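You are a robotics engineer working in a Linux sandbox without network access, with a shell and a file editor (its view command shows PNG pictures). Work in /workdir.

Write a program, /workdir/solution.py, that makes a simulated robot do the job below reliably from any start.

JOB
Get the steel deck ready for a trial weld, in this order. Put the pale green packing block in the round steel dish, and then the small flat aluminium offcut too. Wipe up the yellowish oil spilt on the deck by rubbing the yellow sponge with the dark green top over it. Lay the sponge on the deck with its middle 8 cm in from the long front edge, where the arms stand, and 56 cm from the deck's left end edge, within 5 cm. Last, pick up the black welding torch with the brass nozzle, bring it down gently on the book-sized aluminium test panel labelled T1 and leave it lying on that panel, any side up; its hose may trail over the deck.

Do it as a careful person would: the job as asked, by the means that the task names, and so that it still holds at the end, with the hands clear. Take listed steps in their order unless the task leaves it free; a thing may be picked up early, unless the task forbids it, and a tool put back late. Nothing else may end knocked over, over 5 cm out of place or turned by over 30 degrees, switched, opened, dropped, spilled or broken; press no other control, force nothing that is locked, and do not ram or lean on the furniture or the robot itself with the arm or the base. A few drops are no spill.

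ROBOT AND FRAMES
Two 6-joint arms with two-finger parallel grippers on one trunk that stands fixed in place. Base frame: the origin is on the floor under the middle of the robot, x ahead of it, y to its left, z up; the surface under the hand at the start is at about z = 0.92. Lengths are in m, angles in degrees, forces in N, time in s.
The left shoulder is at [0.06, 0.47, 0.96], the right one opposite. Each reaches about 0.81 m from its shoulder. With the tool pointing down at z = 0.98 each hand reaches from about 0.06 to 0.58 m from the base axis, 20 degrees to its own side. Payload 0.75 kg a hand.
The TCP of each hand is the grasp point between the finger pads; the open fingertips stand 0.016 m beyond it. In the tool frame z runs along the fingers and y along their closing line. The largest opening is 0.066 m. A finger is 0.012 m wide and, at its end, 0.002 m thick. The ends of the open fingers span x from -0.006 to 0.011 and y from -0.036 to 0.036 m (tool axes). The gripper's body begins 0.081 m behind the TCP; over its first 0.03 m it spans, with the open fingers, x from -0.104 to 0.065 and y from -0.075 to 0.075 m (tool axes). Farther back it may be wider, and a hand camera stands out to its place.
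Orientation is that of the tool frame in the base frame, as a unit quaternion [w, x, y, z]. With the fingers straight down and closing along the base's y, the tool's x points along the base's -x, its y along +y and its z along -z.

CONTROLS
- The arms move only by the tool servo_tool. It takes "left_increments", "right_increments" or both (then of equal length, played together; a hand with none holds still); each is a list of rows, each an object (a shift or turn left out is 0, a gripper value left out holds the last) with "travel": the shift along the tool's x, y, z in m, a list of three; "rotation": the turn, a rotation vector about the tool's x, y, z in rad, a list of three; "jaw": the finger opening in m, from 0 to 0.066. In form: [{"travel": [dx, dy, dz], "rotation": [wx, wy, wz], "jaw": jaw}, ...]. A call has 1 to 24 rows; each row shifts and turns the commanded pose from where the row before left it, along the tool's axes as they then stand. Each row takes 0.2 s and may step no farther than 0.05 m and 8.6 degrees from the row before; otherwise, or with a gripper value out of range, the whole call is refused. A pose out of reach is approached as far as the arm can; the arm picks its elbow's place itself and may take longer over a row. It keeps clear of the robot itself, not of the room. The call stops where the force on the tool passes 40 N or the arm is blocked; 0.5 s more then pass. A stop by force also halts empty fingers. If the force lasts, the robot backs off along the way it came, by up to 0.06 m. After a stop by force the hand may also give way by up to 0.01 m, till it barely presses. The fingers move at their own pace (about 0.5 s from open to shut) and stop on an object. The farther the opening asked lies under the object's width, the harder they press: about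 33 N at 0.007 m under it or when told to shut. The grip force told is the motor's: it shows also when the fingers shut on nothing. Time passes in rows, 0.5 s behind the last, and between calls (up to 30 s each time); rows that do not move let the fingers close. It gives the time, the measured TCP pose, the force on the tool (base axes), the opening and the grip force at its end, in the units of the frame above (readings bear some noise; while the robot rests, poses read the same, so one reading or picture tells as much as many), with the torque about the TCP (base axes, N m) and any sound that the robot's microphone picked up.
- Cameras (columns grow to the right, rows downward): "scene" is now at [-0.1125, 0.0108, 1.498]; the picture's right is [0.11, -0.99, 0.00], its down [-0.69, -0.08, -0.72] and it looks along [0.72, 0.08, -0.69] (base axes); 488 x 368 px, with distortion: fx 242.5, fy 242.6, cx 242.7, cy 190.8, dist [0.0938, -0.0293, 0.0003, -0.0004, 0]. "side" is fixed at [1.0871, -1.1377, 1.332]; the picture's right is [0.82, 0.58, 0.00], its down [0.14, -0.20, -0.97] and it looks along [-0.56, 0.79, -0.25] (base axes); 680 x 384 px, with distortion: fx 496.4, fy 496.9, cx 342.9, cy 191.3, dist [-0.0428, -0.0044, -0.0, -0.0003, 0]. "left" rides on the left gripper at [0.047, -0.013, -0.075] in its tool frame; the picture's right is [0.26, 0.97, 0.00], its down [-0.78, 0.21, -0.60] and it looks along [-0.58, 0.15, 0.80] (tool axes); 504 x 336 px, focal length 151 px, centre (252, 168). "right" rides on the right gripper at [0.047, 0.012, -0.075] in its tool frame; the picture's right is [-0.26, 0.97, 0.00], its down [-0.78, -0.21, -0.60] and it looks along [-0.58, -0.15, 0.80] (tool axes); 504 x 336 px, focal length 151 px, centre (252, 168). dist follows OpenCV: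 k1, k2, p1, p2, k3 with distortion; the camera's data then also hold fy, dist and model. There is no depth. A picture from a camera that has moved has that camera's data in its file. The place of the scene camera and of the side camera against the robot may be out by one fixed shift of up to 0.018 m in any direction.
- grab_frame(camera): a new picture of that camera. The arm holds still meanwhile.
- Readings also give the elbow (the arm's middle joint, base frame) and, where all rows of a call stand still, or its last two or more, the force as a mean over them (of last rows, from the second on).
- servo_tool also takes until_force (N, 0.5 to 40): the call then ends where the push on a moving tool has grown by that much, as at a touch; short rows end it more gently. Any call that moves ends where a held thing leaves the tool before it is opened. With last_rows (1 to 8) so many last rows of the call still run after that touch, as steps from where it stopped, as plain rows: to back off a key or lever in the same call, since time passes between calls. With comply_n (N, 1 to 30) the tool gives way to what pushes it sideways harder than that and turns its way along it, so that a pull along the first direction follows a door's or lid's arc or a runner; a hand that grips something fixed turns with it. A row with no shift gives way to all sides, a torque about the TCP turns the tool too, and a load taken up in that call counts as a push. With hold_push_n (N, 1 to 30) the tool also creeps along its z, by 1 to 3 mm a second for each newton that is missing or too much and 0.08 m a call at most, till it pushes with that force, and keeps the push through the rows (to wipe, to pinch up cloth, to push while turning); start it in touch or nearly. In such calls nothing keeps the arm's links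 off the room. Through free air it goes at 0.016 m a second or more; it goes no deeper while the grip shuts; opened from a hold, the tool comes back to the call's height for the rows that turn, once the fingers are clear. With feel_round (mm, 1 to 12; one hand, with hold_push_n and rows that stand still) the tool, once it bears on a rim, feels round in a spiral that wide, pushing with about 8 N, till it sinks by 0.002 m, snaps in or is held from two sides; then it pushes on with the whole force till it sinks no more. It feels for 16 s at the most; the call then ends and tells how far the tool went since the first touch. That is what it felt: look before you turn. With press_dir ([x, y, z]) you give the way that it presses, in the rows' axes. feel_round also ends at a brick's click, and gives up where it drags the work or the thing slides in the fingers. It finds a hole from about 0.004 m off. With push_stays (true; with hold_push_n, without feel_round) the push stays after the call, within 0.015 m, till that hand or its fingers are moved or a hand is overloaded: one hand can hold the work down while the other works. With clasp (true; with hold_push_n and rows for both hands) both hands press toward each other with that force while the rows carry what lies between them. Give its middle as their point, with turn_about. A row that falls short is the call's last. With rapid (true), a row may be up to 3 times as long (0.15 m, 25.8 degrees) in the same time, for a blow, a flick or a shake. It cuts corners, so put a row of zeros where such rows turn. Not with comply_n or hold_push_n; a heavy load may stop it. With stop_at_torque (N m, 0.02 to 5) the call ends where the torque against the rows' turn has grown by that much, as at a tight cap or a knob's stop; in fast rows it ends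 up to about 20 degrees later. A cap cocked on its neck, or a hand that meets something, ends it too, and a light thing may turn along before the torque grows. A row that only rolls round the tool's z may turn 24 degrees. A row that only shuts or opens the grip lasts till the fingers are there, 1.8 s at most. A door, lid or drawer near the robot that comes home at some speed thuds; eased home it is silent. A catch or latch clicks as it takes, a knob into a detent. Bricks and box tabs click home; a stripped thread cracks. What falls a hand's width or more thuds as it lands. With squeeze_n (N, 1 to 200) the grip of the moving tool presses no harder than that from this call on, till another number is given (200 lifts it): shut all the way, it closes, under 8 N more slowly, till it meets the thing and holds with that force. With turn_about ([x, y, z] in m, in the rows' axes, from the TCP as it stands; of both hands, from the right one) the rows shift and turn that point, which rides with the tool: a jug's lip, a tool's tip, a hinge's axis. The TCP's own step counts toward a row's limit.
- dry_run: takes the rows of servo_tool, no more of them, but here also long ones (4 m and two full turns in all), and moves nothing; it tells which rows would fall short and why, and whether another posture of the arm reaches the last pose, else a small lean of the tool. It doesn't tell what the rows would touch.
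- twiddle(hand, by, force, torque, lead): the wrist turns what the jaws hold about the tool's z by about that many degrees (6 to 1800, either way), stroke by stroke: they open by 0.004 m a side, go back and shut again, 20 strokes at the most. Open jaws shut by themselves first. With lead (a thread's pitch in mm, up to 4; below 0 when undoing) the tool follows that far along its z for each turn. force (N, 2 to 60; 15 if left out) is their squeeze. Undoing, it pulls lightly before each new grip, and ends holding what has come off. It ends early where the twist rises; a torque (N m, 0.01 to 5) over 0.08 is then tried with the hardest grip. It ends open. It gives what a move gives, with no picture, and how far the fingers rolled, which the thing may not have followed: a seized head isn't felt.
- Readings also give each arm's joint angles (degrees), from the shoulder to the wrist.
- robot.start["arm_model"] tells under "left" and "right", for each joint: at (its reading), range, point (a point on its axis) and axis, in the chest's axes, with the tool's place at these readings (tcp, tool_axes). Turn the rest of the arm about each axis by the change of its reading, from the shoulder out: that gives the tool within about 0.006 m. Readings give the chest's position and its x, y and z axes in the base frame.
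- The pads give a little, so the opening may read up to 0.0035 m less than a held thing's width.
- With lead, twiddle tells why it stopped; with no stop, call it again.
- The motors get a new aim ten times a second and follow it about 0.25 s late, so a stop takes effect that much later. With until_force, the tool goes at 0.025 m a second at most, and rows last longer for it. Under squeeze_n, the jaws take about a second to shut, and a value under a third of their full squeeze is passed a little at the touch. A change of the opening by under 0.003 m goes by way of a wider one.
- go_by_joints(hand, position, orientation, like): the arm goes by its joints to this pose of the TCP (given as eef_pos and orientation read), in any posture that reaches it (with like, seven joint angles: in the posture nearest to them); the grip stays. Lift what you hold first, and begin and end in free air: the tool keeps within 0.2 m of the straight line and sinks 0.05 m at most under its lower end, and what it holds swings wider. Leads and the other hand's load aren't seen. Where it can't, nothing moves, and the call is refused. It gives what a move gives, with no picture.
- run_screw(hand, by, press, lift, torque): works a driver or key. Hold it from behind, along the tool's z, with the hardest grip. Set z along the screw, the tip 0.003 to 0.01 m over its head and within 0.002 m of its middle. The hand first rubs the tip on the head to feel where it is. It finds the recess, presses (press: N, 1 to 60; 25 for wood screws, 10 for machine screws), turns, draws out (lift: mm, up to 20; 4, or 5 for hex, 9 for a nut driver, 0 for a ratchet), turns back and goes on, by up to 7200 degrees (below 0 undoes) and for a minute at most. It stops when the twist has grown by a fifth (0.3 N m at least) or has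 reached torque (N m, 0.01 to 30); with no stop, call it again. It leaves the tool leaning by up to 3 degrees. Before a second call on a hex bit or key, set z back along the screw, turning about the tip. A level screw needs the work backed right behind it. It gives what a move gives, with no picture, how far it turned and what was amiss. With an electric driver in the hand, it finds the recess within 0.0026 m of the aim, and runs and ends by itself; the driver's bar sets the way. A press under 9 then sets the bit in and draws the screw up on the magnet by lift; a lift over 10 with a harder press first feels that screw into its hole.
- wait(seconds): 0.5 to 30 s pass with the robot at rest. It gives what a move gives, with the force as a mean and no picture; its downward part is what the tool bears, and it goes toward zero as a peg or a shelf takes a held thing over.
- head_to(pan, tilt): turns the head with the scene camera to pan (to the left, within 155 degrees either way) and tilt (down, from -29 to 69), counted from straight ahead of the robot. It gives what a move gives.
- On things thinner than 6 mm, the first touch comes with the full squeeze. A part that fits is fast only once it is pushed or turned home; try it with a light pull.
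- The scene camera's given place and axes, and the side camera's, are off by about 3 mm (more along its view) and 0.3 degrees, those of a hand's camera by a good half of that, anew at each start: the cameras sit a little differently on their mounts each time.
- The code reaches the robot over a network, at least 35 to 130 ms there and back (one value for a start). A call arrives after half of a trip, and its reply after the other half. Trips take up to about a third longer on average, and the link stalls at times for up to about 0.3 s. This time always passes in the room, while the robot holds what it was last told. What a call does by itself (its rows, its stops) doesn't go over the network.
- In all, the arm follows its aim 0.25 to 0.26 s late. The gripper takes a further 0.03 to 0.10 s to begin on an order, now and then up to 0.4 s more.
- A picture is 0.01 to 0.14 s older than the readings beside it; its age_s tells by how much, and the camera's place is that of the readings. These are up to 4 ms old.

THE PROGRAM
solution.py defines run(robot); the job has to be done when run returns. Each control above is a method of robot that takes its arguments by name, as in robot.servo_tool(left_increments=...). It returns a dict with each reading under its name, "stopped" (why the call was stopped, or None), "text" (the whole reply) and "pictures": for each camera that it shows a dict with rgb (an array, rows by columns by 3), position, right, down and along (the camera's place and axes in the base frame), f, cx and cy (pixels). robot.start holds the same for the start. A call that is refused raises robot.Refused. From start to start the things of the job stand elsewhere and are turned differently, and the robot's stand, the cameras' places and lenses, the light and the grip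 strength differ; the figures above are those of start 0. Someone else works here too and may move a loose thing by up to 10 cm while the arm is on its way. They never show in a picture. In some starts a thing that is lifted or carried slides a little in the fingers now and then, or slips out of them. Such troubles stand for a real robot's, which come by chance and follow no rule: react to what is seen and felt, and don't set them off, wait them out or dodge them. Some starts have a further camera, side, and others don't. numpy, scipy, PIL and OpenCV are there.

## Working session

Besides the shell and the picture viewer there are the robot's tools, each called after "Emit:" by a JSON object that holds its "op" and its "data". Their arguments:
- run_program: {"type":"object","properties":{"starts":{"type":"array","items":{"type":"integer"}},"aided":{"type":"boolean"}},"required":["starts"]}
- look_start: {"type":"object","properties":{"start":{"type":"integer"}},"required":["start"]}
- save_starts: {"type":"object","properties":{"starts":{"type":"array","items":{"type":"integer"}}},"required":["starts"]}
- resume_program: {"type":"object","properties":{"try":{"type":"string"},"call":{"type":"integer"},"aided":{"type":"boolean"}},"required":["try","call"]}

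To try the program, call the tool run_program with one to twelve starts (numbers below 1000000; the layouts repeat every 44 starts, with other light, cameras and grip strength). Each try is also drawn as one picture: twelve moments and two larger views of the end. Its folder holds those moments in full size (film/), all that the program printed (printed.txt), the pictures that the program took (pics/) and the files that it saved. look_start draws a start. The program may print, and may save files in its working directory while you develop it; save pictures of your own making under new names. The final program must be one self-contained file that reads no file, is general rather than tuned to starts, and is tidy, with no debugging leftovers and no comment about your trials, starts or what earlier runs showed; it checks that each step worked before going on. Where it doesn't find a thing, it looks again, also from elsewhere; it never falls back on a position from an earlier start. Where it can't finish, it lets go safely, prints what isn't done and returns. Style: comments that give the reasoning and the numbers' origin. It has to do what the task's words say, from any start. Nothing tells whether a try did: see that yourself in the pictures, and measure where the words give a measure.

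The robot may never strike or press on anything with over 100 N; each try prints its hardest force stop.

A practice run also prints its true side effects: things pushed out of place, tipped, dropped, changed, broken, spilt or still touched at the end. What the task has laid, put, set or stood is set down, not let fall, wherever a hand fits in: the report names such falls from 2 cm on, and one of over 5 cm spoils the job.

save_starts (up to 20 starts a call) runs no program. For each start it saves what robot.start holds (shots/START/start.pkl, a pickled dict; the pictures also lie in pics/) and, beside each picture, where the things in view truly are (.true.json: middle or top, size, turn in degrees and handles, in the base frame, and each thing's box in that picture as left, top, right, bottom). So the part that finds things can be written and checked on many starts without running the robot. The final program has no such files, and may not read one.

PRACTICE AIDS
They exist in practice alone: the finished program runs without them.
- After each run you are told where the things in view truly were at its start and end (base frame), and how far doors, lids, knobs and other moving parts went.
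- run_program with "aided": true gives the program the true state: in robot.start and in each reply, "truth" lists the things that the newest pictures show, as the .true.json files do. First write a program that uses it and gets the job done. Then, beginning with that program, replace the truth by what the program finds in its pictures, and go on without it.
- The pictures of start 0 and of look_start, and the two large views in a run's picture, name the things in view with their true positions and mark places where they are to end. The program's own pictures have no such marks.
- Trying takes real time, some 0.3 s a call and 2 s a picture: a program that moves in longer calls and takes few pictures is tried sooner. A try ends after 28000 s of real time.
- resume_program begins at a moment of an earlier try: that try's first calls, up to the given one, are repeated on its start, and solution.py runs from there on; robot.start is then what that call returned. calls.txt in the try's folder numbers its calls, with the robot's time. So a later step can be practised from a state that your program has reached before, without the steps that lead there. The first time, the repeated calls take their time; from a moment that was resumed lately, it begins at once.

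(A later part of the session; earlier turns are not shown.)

```bash
cd /workdir; cat src/p8_cell.py
```

```text
# ---------------------------------------------------------------- knowing where things are, and moving them

RELAY_COST = 4.0                # setting a thing down to take it anew, in units of Grip.strain
HEAD_POSES = ((0, 48), (25, 45), (-25, 45), (0, 60), (0, 33))       # pan and tilt; the first shows the whole deck
# The least score that counts as a find, midway between those of true and of chance matches.
ENOUGH = {"panel": 0.38, "dish": 0.42, "block": 0.55, "offcut": 0.72, "sponge": 0.72, "torch": 0.28}


class Cell:
    """The robot and what it knows of the deck."""

    def __init__(self, robot):
        self.robot = robot
        self.arms = {side: Arm(robot, side) for side in SIDES}
        self.known = {}             # name: pose
        self.head_corner = None     # the deck's front left corner, where the head camera saw it
        self.oil = None             # points of the spill, where the head camera saw them
        self.finished = set()       # the things that were last set down at their goal, and the oil once gone
        self.held_size = None       # of the thing last grasped, as it lay
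        self.failed_grips = []      # since the last one that held
        self.overview = None        # the head camera's last picture with the arms parked
        self.by_head = {}           # where that camera, uncorrected, saw things that haven't been handled since
        self.head_errors = []       # from there to where a hand saw them

    def things(self, *without):
        return [pose for name, pose in self.known.items() if name not in without]

    def level_at(self, point):
        """The height of what a thing at this point lies on."""
        if "dish" in self.known and gap(point, self.known["dish"].point) < DISH_RIM_RADIUS:
            return DISH_FLOOR_Z
        return PANEL_Z if "panel" in self.known and self.known["panel"].inside(point) > 0 else DECK_Z

    def find(self, view, name, near=(0.5, 0.0), reach=0.75):
        """A thing's pose in a view, or None; and what the view tells of the hand's error."""
        if name == "nozzle":
            torch = self.known["torch"]
            return find_nozzle(view, torch, self.level_at(torch.place(NOZZLE_AT))), None
        if name in ("panel", "dish"):
            score, pose = find_panel(view, self.corner) if name == "panel" else find_dish(view, near, reach)
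            return (pose if score > ENOUGH[name] else None), None
        finder = {"block": find_block, "offcut": find_offcut, "sponge": find_sponge, "torch": find_torch}[name]
        best = (ENOUGH[name], None, None)
        by_dish = "dish" in self.known and gap(near, self.known["dish"].point) < reach + DISH_FLOOR_RADIUS
        for z in (DECK_Z, PANEL_Z) + ((DISH_FLOOR_Z,) if by_dish and name in ("block", "offcut") else ()):
            score, pose, *error = finder(view, z, near, reach)
            if pose is not None and (z == DISH_FLOOR_Z) == (self.level_at(pose.point) == DISH_FLOOR_Z):
                score -= 0.15 * (z != self.level_at(pose.point))
                if score > best[0]:
                    best = (score, pose, error[0] if error else None)
        return best[1:]

    def head_view(self):
        view = View(self.robot.grab_frame(camera="scene")["pictures"]["scene"])
        view.eye += self.head_error
        for arm in self.arms.values():
            arm.hide_in(view)
        return view.balance()

    @property
    def head_error(self):
        return np.median(self.head_errors or [np.zeros(3)], axis=0)

    @property
    def corner(self):
        return Pose(self.head_corner.point + self.head_error, self.head_corner.yaw)

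    def find_deck(self):
        """Looks for the deck's corner, which may lie outside the picture until the head is turned."""
        for pan, tilt in HEAD_POSES:
            self.robot.head_to(pan=pan, tilt=tilt)
            corner = find_corner(self.head_view())
            if corner is not None:
                self.head_corner = Pose(corner.point - self.head_error, corner.yaw)
                return
        raise Setback("can't see the deck's edges")

    def survey(self, *needed):
        """Parks the arms and looks over the deck, from other head poses too while something needed is missing."""
        for arm in self.arms.values():
            arm.park()
        if self.head_corner is None:
            self.find_deck()
        self.by_head = {}
        for pan, tilt in HEAD_POSES:
            self.robot.head_to(pan=pan, tilt=tilt)
            view = self.head_view()
            if (pan, tilt) == HEAD_POSES[0]:
                self.overview = view
            for name in ("panel", "dish", "block", "sponge", "torch", "nozzle"):
                if name not in self.by_head and (name != "nozzle" or "torch" in self.by_head):
                    pose, _ = self.find(view, name)
                    if pose is not None:
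                        self.known[name], self.by_head[name] = pose, pose.point - self.head_error
            if self.oil is None:
                # A spill is some 45 cm2; small patches of its colour are the fringes of other things.
                spills = [spots for spots in oil_spots(view, (0.5, 0.0), (0.25, 0.6), 0.06) if len(spots) > 100]
                self.oil = spills[0] - self.head_error if spills else None
            if self.oil is not None:
                self.by_head["oil"] = self.oil
            missing = [name for name in needed if name not in self.by_head]
            if not missing:
                if (pan, tilt) != HEAD_POSES[0]:
                    self.robot.head_to(pan=HEAD_POSES[0][0], tilt=HEAD_POSES[0][1])
                return
        raise Setback("can't see the " + " or the ".join(missing))

    def glance(self, name):
        """Looks for a thing with the head, past the arms as they stand; returns its pose, or None."""
        pose, _ = self.find(self.head_view(), name)
        if pose is not None:
            self.known[name] = pose
        return pose

    def sight(self, arm, name, near=None, view=None, reach=0.13):
        """Looks from the hand for a thing that may have been moved by 0.1 m; returns its pose, or None."""
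        near = self.known[name].point if near is None else near
        pose, error = self.find(view or arm.look(), name, near, reach)
        if pose is None:
            return None
        self.known[name] = pose
        if name == "sponge":                    # its outline is large and crisp enough to tell the lean
            arm.error += error
        # The head camera is off by up to 18 mm and the hand by 10; more means that the thing was moved.
        seen = self.by_head.pop(name, None)
        if seen is not None and gap(seen, pose.point) < 0.035:
            self.head_errors.append(at_height(pose.point - seen, 0.0))
        return pose

    def sight_again(self, arm, name):
        # Seen end on, the offcut may vanish in the glare. The last look then stands, and the grip tells the rest.
        if self.sight(arm, name) is None and name != "offcut":
            raise Setback(f"the {name} isn't where it was")
        return self.known[name]

    def use(self, side):
        self.arms[SIDES[side == SIDES[0]]].park()
        return self.arms[side]

    def take(self, name, onward=None, drawback=None):
        """Grasps a thing. onward(grip) tells what the next move would then cost; for drawback, see relay_places.

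        Returns the grip, and the cost above which the thing had better be set down and taken anew.
        """
        relays = self.relay_places(name, self.known[name].size, self.known[name].point, onward, drawback) if onward else []
        for _ in range(4):
            size, things = self.known[name].size, self.things(name)
            best = (np.inf, None, None, None)
            for strain, grip, pose in grips_for(name, self.known[name], things):
                # Leant another way, the hand also sees the thing from elsewhere.
                strain += sum(0.5 * (failed.side == grip.side and abs(failed.pitch - grip.pitch) < 0.2)
                              for failed in self.failed_grips)
                if strain < best[0]:
                    by_relay = RELAY_COST + easiest(grip.squared(), size, relays, things)[0]
                    cost = strain + (min(onward(grip), by_relay) if onward else 0.0)
                    best = min(best, (cost, grip, pose, by_relay), key=lambda way: way[0])
            _, grip, planned, by_relay = best
            if grip is None:
                raise Setback(f"the {name} is out of reach")
            self.failed_grips.append(grip)
            arm, axes = self.use(grip.side), grip.axes(planned.yaw)
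            arm.travel(grip.point(planned, grip.hold.jaw) - 0.075 * axes[:, 2], axes, JAW_OPEN)
            pose = self.sight_again(arm, name)
            if gap(pose.point, planned.point) < 0.03 and abs(wrap(pose.yaw - planned.yaw, np.pi)) < 0.2:
                self.close_in(arm, grip, planned.yaw)
                self.failed_grips = []
                return grip, by_relay
            self.failed_grips.pop()
        raise Setback(f"the {name} doesn't stay in one place")

    def close_in(self, arm, grip, yaw):
        """Comes down on a thing that the hand has in sight, aiming anew on the way, and shuts on it."""
        name, hold = grip.name, grip.hold

        def aim():
            seen = self.known[name]
            pose = Pose(seen.point, yaw + wrap(seen.yaw - yaw, np.pi), seen.size)
            return pose, grip.point(pose, hold.jaw), grip.axes(pose.yaw)

        # The sponge leaves the open fingers 3 mm a side, so it needs more looks, and closer ones.
        for back in (0.055, 0.035, 0.026) if name == "sponge" else (0.05,):
            before, point, axes = aim()
            arm.go(point - back * axes[:, 2], axes, stride=0.015)
            arm.settle(point - back * axes[:, 2], 0.0015, slack=0.0 if name == "sponge" else 0.01)
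            if gap(self.sight_again(arm, name).point, before.point) > 0.02:
                raise Setback(f"the {name} has moved")
        pose, point, axes = aim()
        if name == "sponge":
            for back in (0.024, 0.017, 0.009, 0.0):
                arm.settle(point - back * axes[:, 2], 0.0015, 3)
                # Open fingers read 0.2 N at most, unless one has caught an edge and the sponge is rolling between them.
                if arm.grip_force > 0.45 and back:
                    raise Setback("a finger has caught the sponge's edge")
        else:
            above = point + (0.012 + min(pose.size[2], 0.016)) * UP
            arm.go(above, axes, hold.jaw, 0.01)
            arm.settle(above, slack=0.005)
            arm.lower(point[2], 7.0)
        if arm.point[2] > point[2] + 0.011:
            raise Setback(f"the fingers didn't get down round the {name}")
        arm.shut(hold.shut_to * pose.size[1], hold.squeeze, pose)
        self.held_size = self.known.pop(name).size
        self.by_head.pop(name, None)
        # The pads give, so the opening may read 3.5 mm under the width.
        if not hold.shut_to and not -0.005 < arm.jaw - pose.size[1] < 0.003:
            raise Setback(f"the fingers have a poor hold of the {name}")

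    def ceiling(self, start, end):
        """The height of the tallest thing that a load would pass over on this straight way."""
        return heights(self.things(), np.linspace(start, end, 30)[:, None] + footprint((0.12, 0.12))).max()

    def carry(self, grip, pose, clearance=0.025):
        """Takes the held thing to above a pose. It goes low and gently, in case it slips."""
        arm = self.arms[grip.side]
        point, axes = grip.point(pose, arm.jaw), grip.axes(pose.yaw)
        z = max(self.ceiling(arm.point, point), pose.point[2]) + point[2] - pose.point[2] + clearance
        arm.rise(z, 0.01)
        arm.go(drawn_in(arm.side, at_height(point, z + 0.012), axes), axes, stride=0.015)      # 12 mm for the sag
        arm.rise(z - 0.008, 0.01)

    def set_down(self, grip, pose):
        """Lowers the held thing from above a pose till it touches, and lets go."""
        arm = self.arms[grip.side]
        point, axes = grip.point(pose, arm.jaw), grip.axes(pose.yaw)
        ground = heights(self.things(), pose.place(footprint(pose.size, 0.02))).max()
        above = at_height(point, max(ground, pose.point[2]) + point[2] - pose.point[2] + 0.018)
        arm.go(above, axes, stride=0.01)
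        arm.settle(above, 0.003, slack=0.008)
        arm.lower(point[2])
        if arm.point[2] > point[2] + 0.018:
            raise Setback(f"the {grip.name} met something on its way down")
        self.known[grip.name] = Pose(pose.point + at_height(arm.point - point, 0.0), pose.yaw, pose.size)
        arm.release(min(pose.size[1] + 0.008, JAW_OPEN))

    def relay_places(self, name, size, near, onward, drawback):
        """Places on bare deck from which a hand can take a thing for what is next, with what that would cost.

        onward(grip) is the cost of that next move, and drawback(spots) counts against some places.
        """
        things, view, (least, most) = self.things(name), self.overview, HOLDS[name].pitches
        options = [Grip(name, side, np.radians(pitch)) for side in SIDES for pitch in np.arange(least, most + 1, 10)]
        costs = np.minimum([onward(option) for option in options], 100.0)
        options = [(cost, option) for cost, option in zip(costs, options) if cost < costs.min() + 6]
        cluttered = ((np.abs(view.green) > 0.06) | (view.light < 0.5)).astype(np.float32)      # tools and hose
        oil = np.zeros((0, 3)) if self.oil is None or "oil" in self.finished else self.oil[::10] + self.head_error
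        everywhere = lattice(np.arange(0.24, 0.56, 0.015), np.arange(-0.5, 0.4, 0.015), (DECK_Z,))
        places = []
        for yaw in np.radians(np.arange(0, 180, 15)):
            frame = Pose(np.zeros(3), yaw, size)
            area = everywhere[:, None] + frame.place(footprint(size, 0.015))
            spots = everywhere[(heights(things, area).max(1) == DECK_Z) & (self.corner.local(area)[..., 0].min(1) > 0.015)
                               & (sample(cluttered, view.project(area)).max(1) < 0.5)]
            # The next hand's fingers open to 20 mm beside it, and both hands may be 10 mm off.
            cost = sum(3.0 * (heights(things, spots[:, None] + frame.place(footprint(size, room))).max(1) > DECK_Z)
                       for room in (0.021, 0.027, 0.033))
            cost += 3 * np.linalg.norm(spots - near, axis=1) + (drawback(spots) if drawback else 0.0)
            cost += 4 * (frame.inside(oil - spots[:, None]) > -0.012).any(1)
            taking = np.full(len(spots), np.inf)
            for next_cost, option in options:
                outward = np.arctan2(*(spots - SHOULDER[option.side])[:, 1::-1].T)
                for way in (yaw, yaw + np.pi):
                    faced = np.abs(wrap(way - outward)) < 1.45
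                    taking[faced] = np.minimum(taking[faced], next_cost + option.strain(spots[faced], way, things))
            usable = taking < np.inf
            places += [(spots[usable], way, (cost + taking)[usable]) for way in (yaw, yaw + np.pi) if usable.any()]
        return places

    def stage(self, grip, size, onward, drawback=None):
        """Sets the held thing down where a hand can take it easily for what is next."""
        places = self.relay_places(grip.name, size, self.arms[grip.side].point, onward, drawback)
        _, pose = easiest(grip, size, places, self.things())
        if pose is None:
            raise Setback(f"no free place to set the {grip.name} down")
        self.carry(grip, pose)
        self.set_down(grip, pose)

    def let_go(self):
        """Whatever a hand still holds is brought down till it rests; then the hands open and rise."""
        for arm in self.arms.values():
            if arm.load is not None:
                arm.load = None
                arm.lower(self.level_at(arm.point) + TIP_BEYOND_TCP + 0.01)
            if not arm.parked:
                arm.release()
```

```bash
cd /workdir; cat src/p9_job.py
```

```text
# ---------------------------------------------------------------- the job

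SPONGE_GOAL = (0.08, -0.56, 0.0)    # from the deck's front left corner, as the job says


class Job(Cell):
    """Each step does one move from a new survey, and returns True once it sees that its work is done."""

    def __init__(self, robot):
        super().__init__(robot)
        self.mishap = None          # where a hand was when something last went wrong
        self.torch_tries = 0

    def insist(self, step, *args, rounds=10):
        for _ in range(rounds):
            try:
                if step(*args):
                    return True
            except Setback as setback:
                print("Trying again:", setback)
                self.mishap = next((arm.point for arm in self.arms.values() if not arm.parked), None)
                self.let_go()
        return False

    # ---- the block and the offcut

    def search_offcut(self):
        """The head camera barely shows the offcut, so a hand looks: where it should be, then round about."""
        panel = self.known["panel"]
        hints = [self.known.pop("offcut").point] if "offcut" in self.known else []
        hints += [point for point in (self.mishap, panel.point) if point is not None]
        around = [hint + 0.11 * heading(yaw) for hint in hints for yaw in panel.yaw + np.arange(6) * np.pi / 3]
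        for spot in hints + around:
            side = nearer_side(spot)
            # The picture is widest along the closing line, so that goes along the panel.
            axes = tool_axes(facing(side, Pose(spot, panel.yaw + np.pi / 2)).yaw)
            arm = self.use(side)
            arm.travel(drawn_in(side, at_height(spot, PANEL_Z + 0.12), axes), axes, JAW_OPEN)
            if self.sight(arm, "offcut", spot):
                return
        raise Setback("can't see the offcut")

    def to_dish(self, grip):
        """The easiest place in the dish, with its cost: the block goes to one side, the offcut in the room beside it."""
        middle = at_height(self.known["dish"].point, DISH_FLOOR_Z)
        if grip.name == "block":
            places = [(middle + np.outer((0.016, -0.016), heading(yaw + np.pi / 2)), yaw, 0.0)
                      for yaw in np.radians(np.arange(0, 360, 20))]
            return easiest(grip.squared(), BLOCK_SIZE, places, self.things("block"))
        block = Pose(at_height(self.known["block"].point, DISH_FLOOR_Z), self.known["block"].yaw)
        along, across, _ = block.local(middle)
        # 45 mm between their middles leaves room for a finger. On top of the block is the last resort.
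        spots = block.place([(along, np.copysign(0.045, across), 0), (along, np.copysign(0.04, across), 0), (0, 0, BLOCK_SIZE[2])])
        places = [(spots, block.yaw + flip, np.array([0.0, 1.0, 2 * RELAY_COST])) for flip in (0, np.pi)]
        return easiest(grip.squared(), OFFCUT_SIZE, places, self.things("offcut"))

    def in_dish(self, name):
        return gap(self.known[name].point, self.known["dish"].point) < DISH_FLOOR_RADIUS

    def put_in_dish(self, name):
        self.survey("panel", "dish", *{name} - {"offcut"})
        if name == "offcut" and (name not in self.known or self.mishap is not None):
            self.search_offcut()
        self.mishap = None
        # One that has fallen in is taken again and set down, if the fingers fit round it.
        if self.in_dish(name) and (name in self.finished or not grips_for(name, self.known[name], self.things(name))):
            return True

        def onward(grip):
            return self.to_dish(grip)[0]

        self.finished.discard(name)
        grip, by_relay = self.take(name, onward)
        grip, arm = grip.squared(), self.arms[grip.side]
        cost, pose = self.to_dish(grip)
        for _ in range(3):
            if pose is None or cost > by_relay:
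                break
            # The camera looks ahead of the fingers; from a little behind, it shows the whole dish.
            self.carry(grip, Pose(pose.place((-0.07 * np.sin(grip.pitch), 0, 0)), pose.yaw, pose.size))
            view = arm.look()
            if not (self.sight(arm, "dish", view=view) or self.glance("dish")):
                break
            if name == "offcut":
                self.sight(arm, "block", self.known["dish"].point, view)
            cost, better = self.to_dish(grip)
            if better is not None and cost <= by_relay + 2 and gap(better.point, pose.point) < 0.04:
                self.set_down(grip, better)
                self.finished.add(name)
                if name == "block":
                    return bool(self.sight(arm, name)) and self.in_dish(name)
                # Bright on bright steel, the offcut may not show. Then the spot where it touched down counts.
                view = arm.look()
                self.sight(arm, "dish", view=view)
                self.sight(arm, name, view=view, reach=0.015)
                return self.in_dish(name)
            pose = better
        self.stage(grip, self.held_size, onward)
        return False

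    # ---- the sponge

    def nudge_sponge(self):
        """Pushes with shut fingers a sponge that can't stay as it lies.

        One on its side is tipped over, green up. One that is too far off to be
        taken crosswise is swung round till it points at the shoulder.
        """
        side = nearer_side(self.known["sponge"].point)
        arm, outward = self.use(side), bearing(self.known["sponge"].point - SHOULDER[side])
        axes = tool_axes(outward, np.radians(35))
        arm.travel(drawn_in(side, self.known["sponge"].point + 0.1 * UP - 0.06 * heading(outward), axes), axes, JAW_OPEN)
        sponge = self.sight_again(arm, "sponge")
        if sponge.size == SPONGE_ON_SIDE:
            # It topples once its upper edge has gone 30 mm.
            tips = [sponge.place((0.0, across, 0.052)) for across in (0.05, 0.02, -0.005, -0.025)]
        else:
            sponge = facing(side, sponge)
            askew = wrap(sponge.yaw - outward)
            if abs(askew) < 0.4:
                raise Setback("the sponge is out of reach")
            # Pushed 30 mm from its middle, it pivots about as far on the other side. A tip
            # 10 mm above the deck pushes it too low to tip it over.
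            pivot, flank = np.array([-0.03, 0.0, 0.0]), np.copysign(sponge.size[1] / 2, askew)
            tips = [sponge.place((0.03, flank + np.copysign(0.02, flank), 0.01))]
            for swung in np.linspace(0, np.clip(askew, -0.9, 0.9), 4):
                tips.append(Pose(sponge.place(pivot), sponge.yaw - swung).place((0.03, flank, 0.01) - pivot))
        points = np.array(tips) - TIP_BEYOND_TCP * axes[:, 2]
        arm.go(points[0] + 0.04 * UP, axes, 0.0, 0.02)
        arm.go(points[0], stride=0.01)
        arm.settle(points[0], 0.003)
        for step in np.diff(points, axis=0):
            if arm.shift(step, 0.006):
                break
        arm.shift(0.01 * UP + (points[-2] - points[-1]) / 2, 0.015)

    def wipe(self, grip, size):
        """Rubs the held sponge over the oil until the head camera sees none left."""
        arm = self.arms[grip.side]
        spill = self.oil + self.head_error
        middle, left_over = spill.mean(0), spill
        for _ in range(4):
            _, poses = wipe_path(grip, size, left_over, self.things())
            if poses is None:
                break
            self.carry(grip, poses[0])
            start, axes = grip.point(poses[0], arm.jaw), grip.axes(poses[0].yaw)
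            arm.go(start + 0.015 * UP, axes, stride=0.01)
            arm.lower(start[2])
            for pose in poses[1:]:
                arm.move(at_height(grip.point(pose, arm.jaw), arm.point[2]), axes, stride=0.012,
                         hold_push_n=3, press_dir=(-UP @ arm.aim_axes).tolist())
            # 0.18 m toward its own side, the hand is out of the head camera's way. It avoids having to
            # go high. So near the shoulder it must stand steeper, which dips one end of the sponge.
            aside = min((middle + (ahead, np.copysign(0.18, SHOULDER[grip.side][1]), 0) for ahead in (0, 0.03, 0.06, 0.09)),
                        key=lambda spot: self.ceiling(middle, spot))
            steeper = max(grip.pitch - np.radians(35), 0.0)
            self.carry(grip.leant(-steeper), Pose(aside, poses[0].yaw), 0.025 + steeper * size[0] / 2)
            view = self.head_view()
            # A streak too thin for full colour still comes to a quarter of it.
            traces = [spots for spots in oil_spots(view, middle, (0.12, 0.12), 0.04)
                      if np.linalg.norm(spill - spots.mean(0), axis=1).min() < 0.02]
            if not traces and view.look_up(spill)[1].mean() > 0.9:
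                self.finished.add("oil")
                self.carry(grip, poses[0])
                return
            left_over = np.vstack(traces or [spill])

    def wipe_and_lay(self):
        self.survey("oil", "sponge")
        goal, size = self.corner.place(SPONGE_GOAL), self.known["sponge"].size
        # On its side it wipes just as well, but it is to end lying flat.
        if ("sponge" in self.finished and size == SPONGE_ON_SIDE
                or not grips_for("sponge", self.known["sponge"], self.things("sponge"))):
            self.nudge_sponge()
            return False
        # The job allows 50 mm; the rest is for the camera's error.
        if {"oil", "sponge"} <= self.finished and gap(self.known["sponge"].point, goal) < 0.03:
            return True

        def to_goal(grip):
            spots = goal + np.array([off * heading(yaw) for off in (0.0, 0.012, 0.024) for yaw in np.arange(6) * np.pi / 3])
            places = [(spots, yaw, 150 * np.linalg.norm(spots - goal, axis=1)) for yaw in np.radians(np.arange(0, 360, 20))]
            return easiest(grip.squared(), size, places, self.things("sponge"))

        costs = {}

        def onward(grip):
            key = (grip.side, grip.pitch, grip.offset, "oil" in self.finished)
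            if key not in costs:
                costs[key] = to_goal(grip)[0]
                if "oil" not in self.finished:
                    rubbing, _ = wipe_path(grip.squared(), size, self.oil + self.head_error, self.things("sponge"))
                    costs[key] = rubbing + min(costs[key], 3 * RELAY_COST)
            # Taken near its end, or askew by its upper edge, it would work loose in the rubbing.
            return costs[key] + ("oil" not in self.finished) * (200 * abs(grip.offset) + 60 * abs(grip.roll))

        def drawback(spots):
            """It is the hardest of the things to take, and belongs at its goal only after the wiping."""
            return RELAY_COST + 20.0 * ("oil" not in self.finished) * (np.linalg.norm(spots - goal, axis=1) < 0.065)

        self.finished.discard("sponge")
        grip, by_relay = self.take("sponge", onward, drawback)
        fit_to_wipe, grip, size = onward(grip) <= by_relay, grip.squared(), self.held_size
        if "oil" not in self.finished and fit_to_wipe:
            self.wipe(grip, size)
        _, pose = to_goal(grip)
        if "oil" in self.finished and pose is not None:
            self.carry(grip, pose)
            self.set_down(grip, pose)
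            self.finished.add("sponge")
        else:
            self.stage(grip, size, onward, drawback)
        return False

    # ---- the torch

    def panel_spots(self):
        return self.known["panel"].place(lattice(np.arange(-0.12, 0.121, 0.005), np.arange(-0.07, 0.071, 0.005), PANEL_SIZE[2:]))

    def torch_margins(self, spots, yaw):
        """How far inside the panel the rings, the torch's middle and its nozzle's root are, with the handle at these spots."""
        return [self.known["panel"].inside(spots + Pose(np.zeros(3), yaw).place(local))
                for local in (RINGS_AT, TORCH_MIDDLE_AT, NOZZLE_ROOT_AT)]

    def draw_torch_near(self):
        """Lifts the nozzle a little, draws the torch in by it, and lays the nozzle on the panel.

        That brings the handle within reach. Also, taken by the handle, the torch may turn nozzle
        down in the fingers, and a nozzle that was still on the deck would plough the light panel along.
        """
        panel, torch, spots = self.known["panel"], self.known["torch"], self.panel_spots()
        pulls = (spots - self.known["nozzle"].point) * (1, 1, 0)
        rings = torch.place(RINGS_AT) + pulls - SHOULDER[nearer_side(torch.point)]
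        # The nozzle is to lie well inside. The handle trails behind as it now points: there it
        # should take an upright hand, as it does up to 0.5 m from the shoulder, and stay off the panel.
        drawback = (excess(0.05 - panel.inside(spots), 0.01) + 10 * np.linalg.norm(pulls, axis=1)
                    + excess(np.hypot(rings[:, 0], rings[:, 1]) - 0.5, 0.03)
                    + excess(panel.inside(torch.place((-HANDLE_SIZE[0] / 2, 0, 0)) + pulls) + 0.01, 0.01))
        grip, _ = self.take("nozzle")
        del self.known["torch"]
        _, pose = easiest(grip, NOZZLE_SIZE, [(spots, self.arms[grip.side].yaw, drawback)], [panel])
        if pose is None:
            raise Setback("the panel is out of reach")
        self.carry(grip, pose, 0.035)           # the neck slopes down from the nozzle, and must clear the panel too
        self.set_down(grip, pose)

    def torch_places(self, torch, spring_back):
        """Places that keep the torch on the panel, also once the hose has taken back that share of the turn."""
        spots, places = self.panel_spots(), []
        for swing in np.radians(np.arange(-70, 71, 5)):
            drawback = abs(swing)
            for share in (1, 1 - spring_back):
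                rings, middle, nozzle = self.torch_margins(spots, torch.yaw + share * swing)
                # The handle must bear. The light nozzle should too, but may stand out over the edge.
                drawback = (drawback + excess(0.015 - rings, 0.01) + excess(0.06 - middle, 0.025)
                            + np.clip(0.02 - nozzle, 0, 0.05) / 0.025)
            best = np.argsort(drawback)[:10]
            places.append((spots[best], torch.yaw + swing, drawback[best]))
        return places

    def lay_torch(self):
        self.survey("panel", "torch", "nozzle")
        torch = self.known["torch"]
        rings, middle, nozzle = self.torch_margins(torch.point, torch.yaw)
        if "torch" in self.finished and rings > -0.01 and middle > 0.025 and (nozzle > -0.01 or self.torch_tries > 1):
            return True
        self.finished.discard("torch")
        ways = grips_for("torch", torch, self.things("torch", "nozzle"))
        if not ways or ways[0][0] > 6.5 or max(middle, self.known["panel"].inside(self.known["nozzle"].point)) < 0.005:
            self.draw_torch_near()
            return False
        grip, _ = self.take("torch")
        arm = self.arms[grip.side]
        del self.known["nozzle"]
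        held = Pose(arm.point, arm.yaw)
        places = self.torch_places(held, 0.8 if self.torch_tries else 0.4)
        # The round handle may be rolled a little on the way.
        options = [grip.leant(0.0, roll) for roll in np.radians((-15, 0, 15))]
        (_, pose), grip = min(((easiest(option, HANDLE_SIZE, places, self.things()), option) for option in options),
                              key=lambda way: way[0][0] + 4 * abs(way[1].roll - grip.roll))
        if pose is None:
            raise Setback("the panel is out of reach")
        # Turned too far and back again, the torch drags the hose round, which then has less to spring back.
        # It goes with its nozzle raised by 5 degrees, and lands with that 2 degrees down, so that nothing drops.
        beyond = np.clip(wrap(pose.yaw - held.yaw), -0.6, 0.6)
        for stop in (Pose(pose.place((0, 0.1 * beyond, 0)), pose.yaw + beyond), pose):
            self.carry(grip.leant(np.radians(-5)), stop, 0.04)
        self.set_down(grip.leant(np.radians(2)), pose)
        self.finished.add("torch")
        self.torch_tries += 1
        return False


def run(robot):
    job = Job(robot)
    steps = [("put the block in the dish", job.put_in_dish, "block"),
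             ("put the offcut in the dish", job.put_in_dish, "offcut"),
             ("wipe up the oil and lay the sponge down", job.wipe_and_lay),
             ("lay the torch on the panel", job.lay_torch)]
    try:
        while steps and job.insist(*steps[0][1:]):
            steps.pop(0)
    except robot.Refused as refusal:
        print("A call was refused:", refusal)
    job.let_go()
    for words, *_ in steps:
        print("Not done:", words)
    if not steps:
        print("All done.")
```

```bash
cd /workdir; cat dev/t45.py; cat dev/core.py; cat dev/spy.py; cat dev/o.sh; cat dev/t31.py; cat dev/mm.py
```

```text
from t20 import *
import sys,time
class Rb: start=load(0)
class A:
    def __init__(s,side): s.side=side;s.point=np.zeros(3);s.yaw=0;s.jaw=.04
    def travel(s,*a): pass
    def look(s): return None
class Sim(Job):
    def survey(s,*n): pass
    def use(s,side): return s.arms[side]
    def sight(s,arm,name,*a,**k): return s.known[name]
    def close_in(s,arm,grip,yaw):
        p=s.known.pop(grip.name);s.held_size=p.size;arm.point=p.place((grip.offset*(1 if abs(wrap(yaw-p.yaw))<1 else -1),0,.02));arm.yaw=yaw;s.was=p
        if grip.name=='nozzle': s.t=s.known['torch']
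        s.o.append(f"[{grip.name[:3]} {grip.side[0]} p{np.degrees(grip.pitch):.0f}"+(f" r{np.degrees(grip.roll):.0f}" if grip.roll else '')+(f" o{grip.offset*1000:.0f}" if grip.offset<0 else '')+f" c{grip.strain(p.point,yaw,s.things())[0]:.1f}]")
    def carry(s,*a): pass
    def set_down(s,g,p):
        s.o.append(f"({p.point[0]:.2f},{p.point[1]:.2f}) c{g.strain(p.point,p.yaw,s.things(g.name),p.size)[0]:.1f}");s.known[g.name]=p
        if g.name=='nozzle':
            d=(p.point-s.was.point)*(1,1,0);s.known['torch']=Pose(s.t.point+d,s.t.yaw+.05,s.t.size);s.o.append('pull%s in%.0f'%((d[:2]*100).round().astype(int),1000*s.known['panel'].inside(p.point)))
        if g.name=='torch': s.known['nozzle']=Pose(p.place(NOZZLE_AT),p.yaw,NOZZLE_SIZE);s.torch_tries=2;s.o.append('sw%.0f'%np.degrees(wrap(p.yaw-s.was.yaw)))
    def wipe(s,g,size): s.finished.add('oil');s.o.append('WIPE%.1f'%wipe_path(g,size,s.oil,s.things())[0])
    def nudge_sponge(s):
        side=nearer_side(s.known['sponge'].point);p=facing(side,s.known['sponge']);o=bearing(p.point-SHOULDER[side]);a=np.clip(wrap(p.yaw-o),-.9,.9)
        s.known['sponge']=Pose(Pose(p.place((-.03,0,0)),p.yaw-a).place((.03,0,0)),p.yaw-a,p.size);s.o.append('SWING')
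steps=sys.argv[1]
for s in (map(int,sys.argv[2:]) if sys.argv[2:] else range(44)):
    D,k,oil=world(s);j=Sim(Rb);j.arms={h:A(h) for h in SIDES};j.known=k;j.oil=np.repeat(oil,10,0);j.head_corner=Pose(D+(-.36,.75,0),0);j.o=[]
    d=load(s);v=sview(d['pictures']['scene'],d);v.green=v.green*0;v.light=v.light*0+1;j.overview=v
    if 'd' not in steps:
        for n in('block','offcut'):k.pop(n)
    t=time.process_time()
    for c,st,a in (('d',j.put_in_dish,['block']),('d',j.put_in_dish,['offcut']),('s',j.wipe_and_lay,[]),('t',j.lay_torch,[])):
        if c not in steps: continue
        try:
            for i in range(5):
                if st(*a): break
            else: j.o.append('FAIL')
        except Setback as e: j.o.append('!!!'+str(e))
    print(s,' '.join(j.o),'off %.0f'%(1000*gap(k['sponge'].point,j.corner.place(SPONGE_GOAL))) if 's' in steps and 'sponge' in k else '','%.0fs'%(time.process_time()-t),flush=True)
import glob,pickle,sys,json
_src=''.join(open(f).read() for f in sorted(glob.glob('/workdir/src/p*.py')))
open('/tmp/all_src.py','w').write(_src)
exec(compile(_src,'/tmp/all_src.py','exec'))
from lm import montage
from util import load,truth
np.set_printoptions(precision=3,suppress=True,linewidth=200)
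def rpose(r,h):
    q=r[h+'_orientation']; return np.array(r[h+'_eef_pos']),Rotation.from_quat([q[1],q[2],q[3],q[0]]).as_matrix()
def hview(pic,r,h):
    v=View(pic);p,R=rpose(r,h);v.tcp=p
    for b in finger_bulks(r[h+'_gripper_width']): v.hide(b@R.T+p,4)
    v.hidden[300:]=True
    return v.balance()
def log(run): return pickle.load(open(glob.glob(f'/workdir/runs/{run}/log.pkl')[0],'rb'))
def bgr(v): return np.clip(v.rgb[...,::-1],0,255).astype(np.uint8).copy()
def dots(im,uv,c=(0,0,255),sc=1,r=1):
    for u,w in np.reshape(uv,(-1,2)):
        if abs(u)<3000 and abs(w)<3000: cv2.circle(im,(int(((u+.5)*sc-.5)*8),int(((w+.5)*sc-.5)*8)),int(8*r),c,-1,cv2.LINE_AA,3)
def poly(im,uv,c=(0,0,255),sc=1):
    cv2.polylines(im,[np.clip(((np.array(uv)+.5)*sc-.5)*8,-30000,30000).astype(np.int32)],True,c,1,cv2.LINE_AA,3)
def hide_arm(v,r,h):
    p,R=rpose(r,h);cube=np.array([(x,y,z) for x in(-1,1) for y in(-1,1) for z in(-1,1)])
    ch=[SHOULDER[h],np.array(r[h+'_elbow']),p-.2*R[:,2]]
    for a,b in zip(ch,ch[1:]): v.hide(np.vstack([a+.035*cube,b+.035*cube]),1)
    v.hide(np.vstack([cube*(.065,.08,.06)+(-.02,0,-.14),cube*(.01,.04,0)+(0,0,.016)])@R.T+p,1)
def sview(pic,r):
    v=View(pic)
    for h in SIDES: hide_arm(v,r,h)
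    return v.balance()
def scenes(pat='*',tags=None):
    for f in sorted(glob.glob(f'/workdir/runs/{pat}/log.pkl')):
        for i,e in enumerate(pickle.load(open(f,'rb'))):
            if e['cam']=='scene' and (tags is None or e['tag'] in tags): yield f.split('/')[-2]+f':{i}',sview(e['pic'],e['r']),e['truth']
def starts(rng=range(44)):
    for s in rng:
        d=load(s); yield str(s),sview(d['pictures']['scene'],d),truth(s)


# ======================= development only
import pickle as _pickle, time as _time
_out=open('out.txt','w')
def note(*a):
    print(*[np.round(x,4) if isinstance(x,(np.ndarray,float,np.floating)) else x for x in a],file=_out,flush=True)
np.set_printoptions(suppress=True,linewidth=200)
_arms={}
_init=Arm.__init__
def _ini(self,robot,side): _init(self,robot,side); _arms[side]=self
Arm.__init__=_ini
class Spy:
    def __init__(s,robot):
        s._r=robot;s.start=robot.start;s.Refused=robot.Refused;s.log=[];s.truth={};s.last=robot.start;s.n=0;s.tag='';s.upd(robot.start)
    def upd(s,r):
        for t in r.get('truth') or []: s.truth[t['name']]=t
    def __getattr__(s,k):
        f=getattr(s._r,k)
        def g(**kw):
            r=f(**kw);s.upd(r);s.n+=1
            if k=='grab_frame':
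                c=kw['camera'];s.log.append(dict(tag=s.tag,n=s.n,cam=c,pic=r['pictures'][c],r={a:b for a,b in s.last.items() if a!='pictures'},truth=dict(s.truth),seen=r.get('truth')))
                note(f'  #{s.n} PIC {len(s.log)-1} {c} {s.tag}')
            elif 'clock' in r:
                s.last=r
                for h in SIDES:
                    if h+'_increments' in kw or kw.get('hand')==h:
                        o={a:b for a,b in kw.items() if 'increments' not in a and a not in('press_dir','like','orientation','hand')}
                        q=r[h+'_orientation'];z=Rotation.from_quat([q[1],q[2],q[3],q[0]]).as_matrix()[:,2]
                        A=_arms.get(h)
                        d=f"d{np.round((np.array(r[h+'_eef_pos'])-A.aim)*1000).astype(int).tolist()} t{np.degrees(np.cross(A.aim_axes[:,2],z))[:2].round(1).tolist()}" if A else ''
                        note(f"  #{s.n} {r['clock']} {h[0]}{len(kw.get(h+'_increments',[]))} {o or ''} {r[h+'_eef_pos']} {d} F{np.round(r[h+'_contact_force']).astype(int).tolist()} e{r[h+'_joint angles'][3]:.0f} j{r[h+'_joint angles'][4]:.0f},{r[h+'_joint angles'][5]:.0f} w={r[h+'_gripper_width']} g={r[h+'_grasp_force']}",(r['stopped'] or '')[:200],*[l[:150] for l in r['text'].split('\n') if 'out of reach' in l],*[f'{a}={b}' for a,b in r.items() if 'sound' in a or 'heard' in a or 'microph' in a])
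            return r
        return g
    def save(s):
        for e in s.log:
            e['pic']=dict(e['pic'])
        _pickle.dump(s.log,open('log.pkl','wb'))
def _f(x):
    if isinstance(x,Pose): return f"P({x.point[0]:.3f},{x.point[1]:.3f},{x.point[2]:.3f},{np.degrees(wrap(x.yaw)):.0f}{'' if x.size is None else ' w%.0f'%(x.size[1]*1000)})"
    if isinstance(x,Grip): return f"G({x.name} {x.side} p{np.degrees(x.pitch):.0f} r{np.degrees(x.roll):.0f} o{x.offset*1000:.0f})"
    if isinstance(x,Arm): return x.side
    if isinstance(x,View) or callable(x): return '.'
    if isinstance(x,(tuple,list)): return '('+','.join(_f(y) for y in x)+')'
    if isinstance(x,(np.ndarray,float,np.floating)): return str(np.round(x,3))
    return str(x)
def _trace(cls,n):
    f=getattr(cls,n)
    def g(self,*a,**k):
        note('>',n,*[_f(x) for x in a]); old=self.robot.tag; self.robot.tag=n[:6]+':'+next((getattr(x,'name',x) for x in a if isinstance(x,(str,Grip))),'')
        try: r=f(self,*a,**k)
        except Setback as e:
            note('<!',n,e); raise
        finally: self.robot.tag=old
        if r is not None: note('<',n,_f(r))
        if n=='survey': note('   known',*[k+_f(v) for k,v in self.known.items()],'corner',_f(self.corner),'bias',_f(self.head_error),'oil',None if self.oil is None else (len(self.oil),_f(self.oil.mean(0))))
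        if n=='survey' and self.robot.truth: note('   truth',*[f"{k}{v.get('centre',v.get('top'))}{v.get('yaw','')}" for k,v in self.robot.truth.items()])
        return r
    setattr(cls,n,g)
for _n in('survey','glance','sight','take','close_in','carry','set_down','stage','let_go'): _trace(Cell,_n)
for _n in('search_offcut','put_in_dish','nudge_sponge','wipe','wipe_and_lay','draw_torch_near','lay_torch'): _trace(Job,_n)
def _score(n):
    f=globals()[n]
    def g(view,*a):
        r=f(view,*a)
        if view.tcp is not None or r[0]<ENOUGH[n[5:]]+.06: note('     ',n,'%.2f'%r[0],_f(r[1]),*([np.degrees(r[2][:2]).round(1),round(r[2][2]*1000,1)] if len(r)>2 and r[2] is not None and view.tcp is not None else []))
        return r
    globals()[n]=g
for _n in('find_panel','find_dish','find_block','find_offcut','find_sponge','find_torch'): _score(_n)
_oil=oil_spots
def oil_spots(v,m,h,l):
    r=_oil(v,m,h,l); note('      oil',[(len(p),p.mean(0)[:2].round(3).tolist()) for p in r]); return r
_run=run
def run(robot):
    s=Spy(robot)
    try: _run(s)
    finally: s.save(); note('calls',s.n,'pics',len(s.log),'cpu',_time.process_time())
#!/bin/bash
# o.sh RUN FROM_PATTERN NLINES
grep -v "^   truth\|^      oil" /workdir/runs/$1/out.txt | sed 's/squeeze_n/sq/; s/hold_push_n/push/' | awk -v p="$2" -v n="$3" -v k="${4:-1}" '$0~p{c++} c>=k&&m<n{print; m++}' | cut -c1-${5:-170}
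from core import *
import time
def tyaw(t):
    c=np.array(t['corners']);d=[c[1]-c[0],c[2]-c[1]];d=max(d,key=np.linalg.norm);return bearing(d)
pat=sys.argv[1];out=[]
for f in sorted(glob.glob(f'/workdir/runs/{pat}/log.pkl')):
    L=pickle.load(open(f,'rb'));run=f.split('/')[-2]
    for i,e in enumerate(L):
        if e['cam']=='scene' or 'sponge' not in e['tag']: continue
        t=[x for x in e['seen'] or [] if x['name']=='sponge']
        if not t: continue
        t=t[0];c=np.array(t['centre'])
        v=hview(e['pic'],e['r'],e['cam']);t0=time.process_time()
        s,p,err=find_sponge(v,DECK_Z,c,0.15);dt=time.process_time()-t0
        if p is None: print(run,i,'NONE',c);continue
        d=(p.point-c)[:2]*1000;dy=np.degrees(wrap(p.yaw-tyaw(t),np.pi))
        flag='' if s>.85 and abs(dy)<8 and abs(c[2]-DECK_Z-p.size[2]/2)<.004 else '  <<<<'
        out.append(s)
        if flag or len(sys.argv)>2: print(run,i,'%.2f'%s,'w%.0f'%(p.size[1]*1000),'cz %.3f'%c[2],d.round(0),'dyaw %.1f'%dy,np.degrees(err[:2]).round(1),round(err[2]*1000,1),'%.2fs'%dt,flag)
print(len(out),np.percentile(out,[5,25,50,75]))
import sys,pickle,cv2
from lm import montage
ims=[];C={}
for a in sys.argv[2:]:
    r,i=a.split(':')
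    for k in i.split(','):
        if r not in C: C[r]=pickle.load(open(f'/workdir/runs/{r}/log.pkl','rb'))
        e=C[r][int(k)];im=e['pic']['rgb'][...,::-1].copy();cv2.putText(im,f"{r[-6:]} {k} {e['tag']}",(5,20),0,0.6,(0,255,255),2);ims.append(im)
montage(ims,int(sys.argv[1]),'/workdir/v/m1.png')
```

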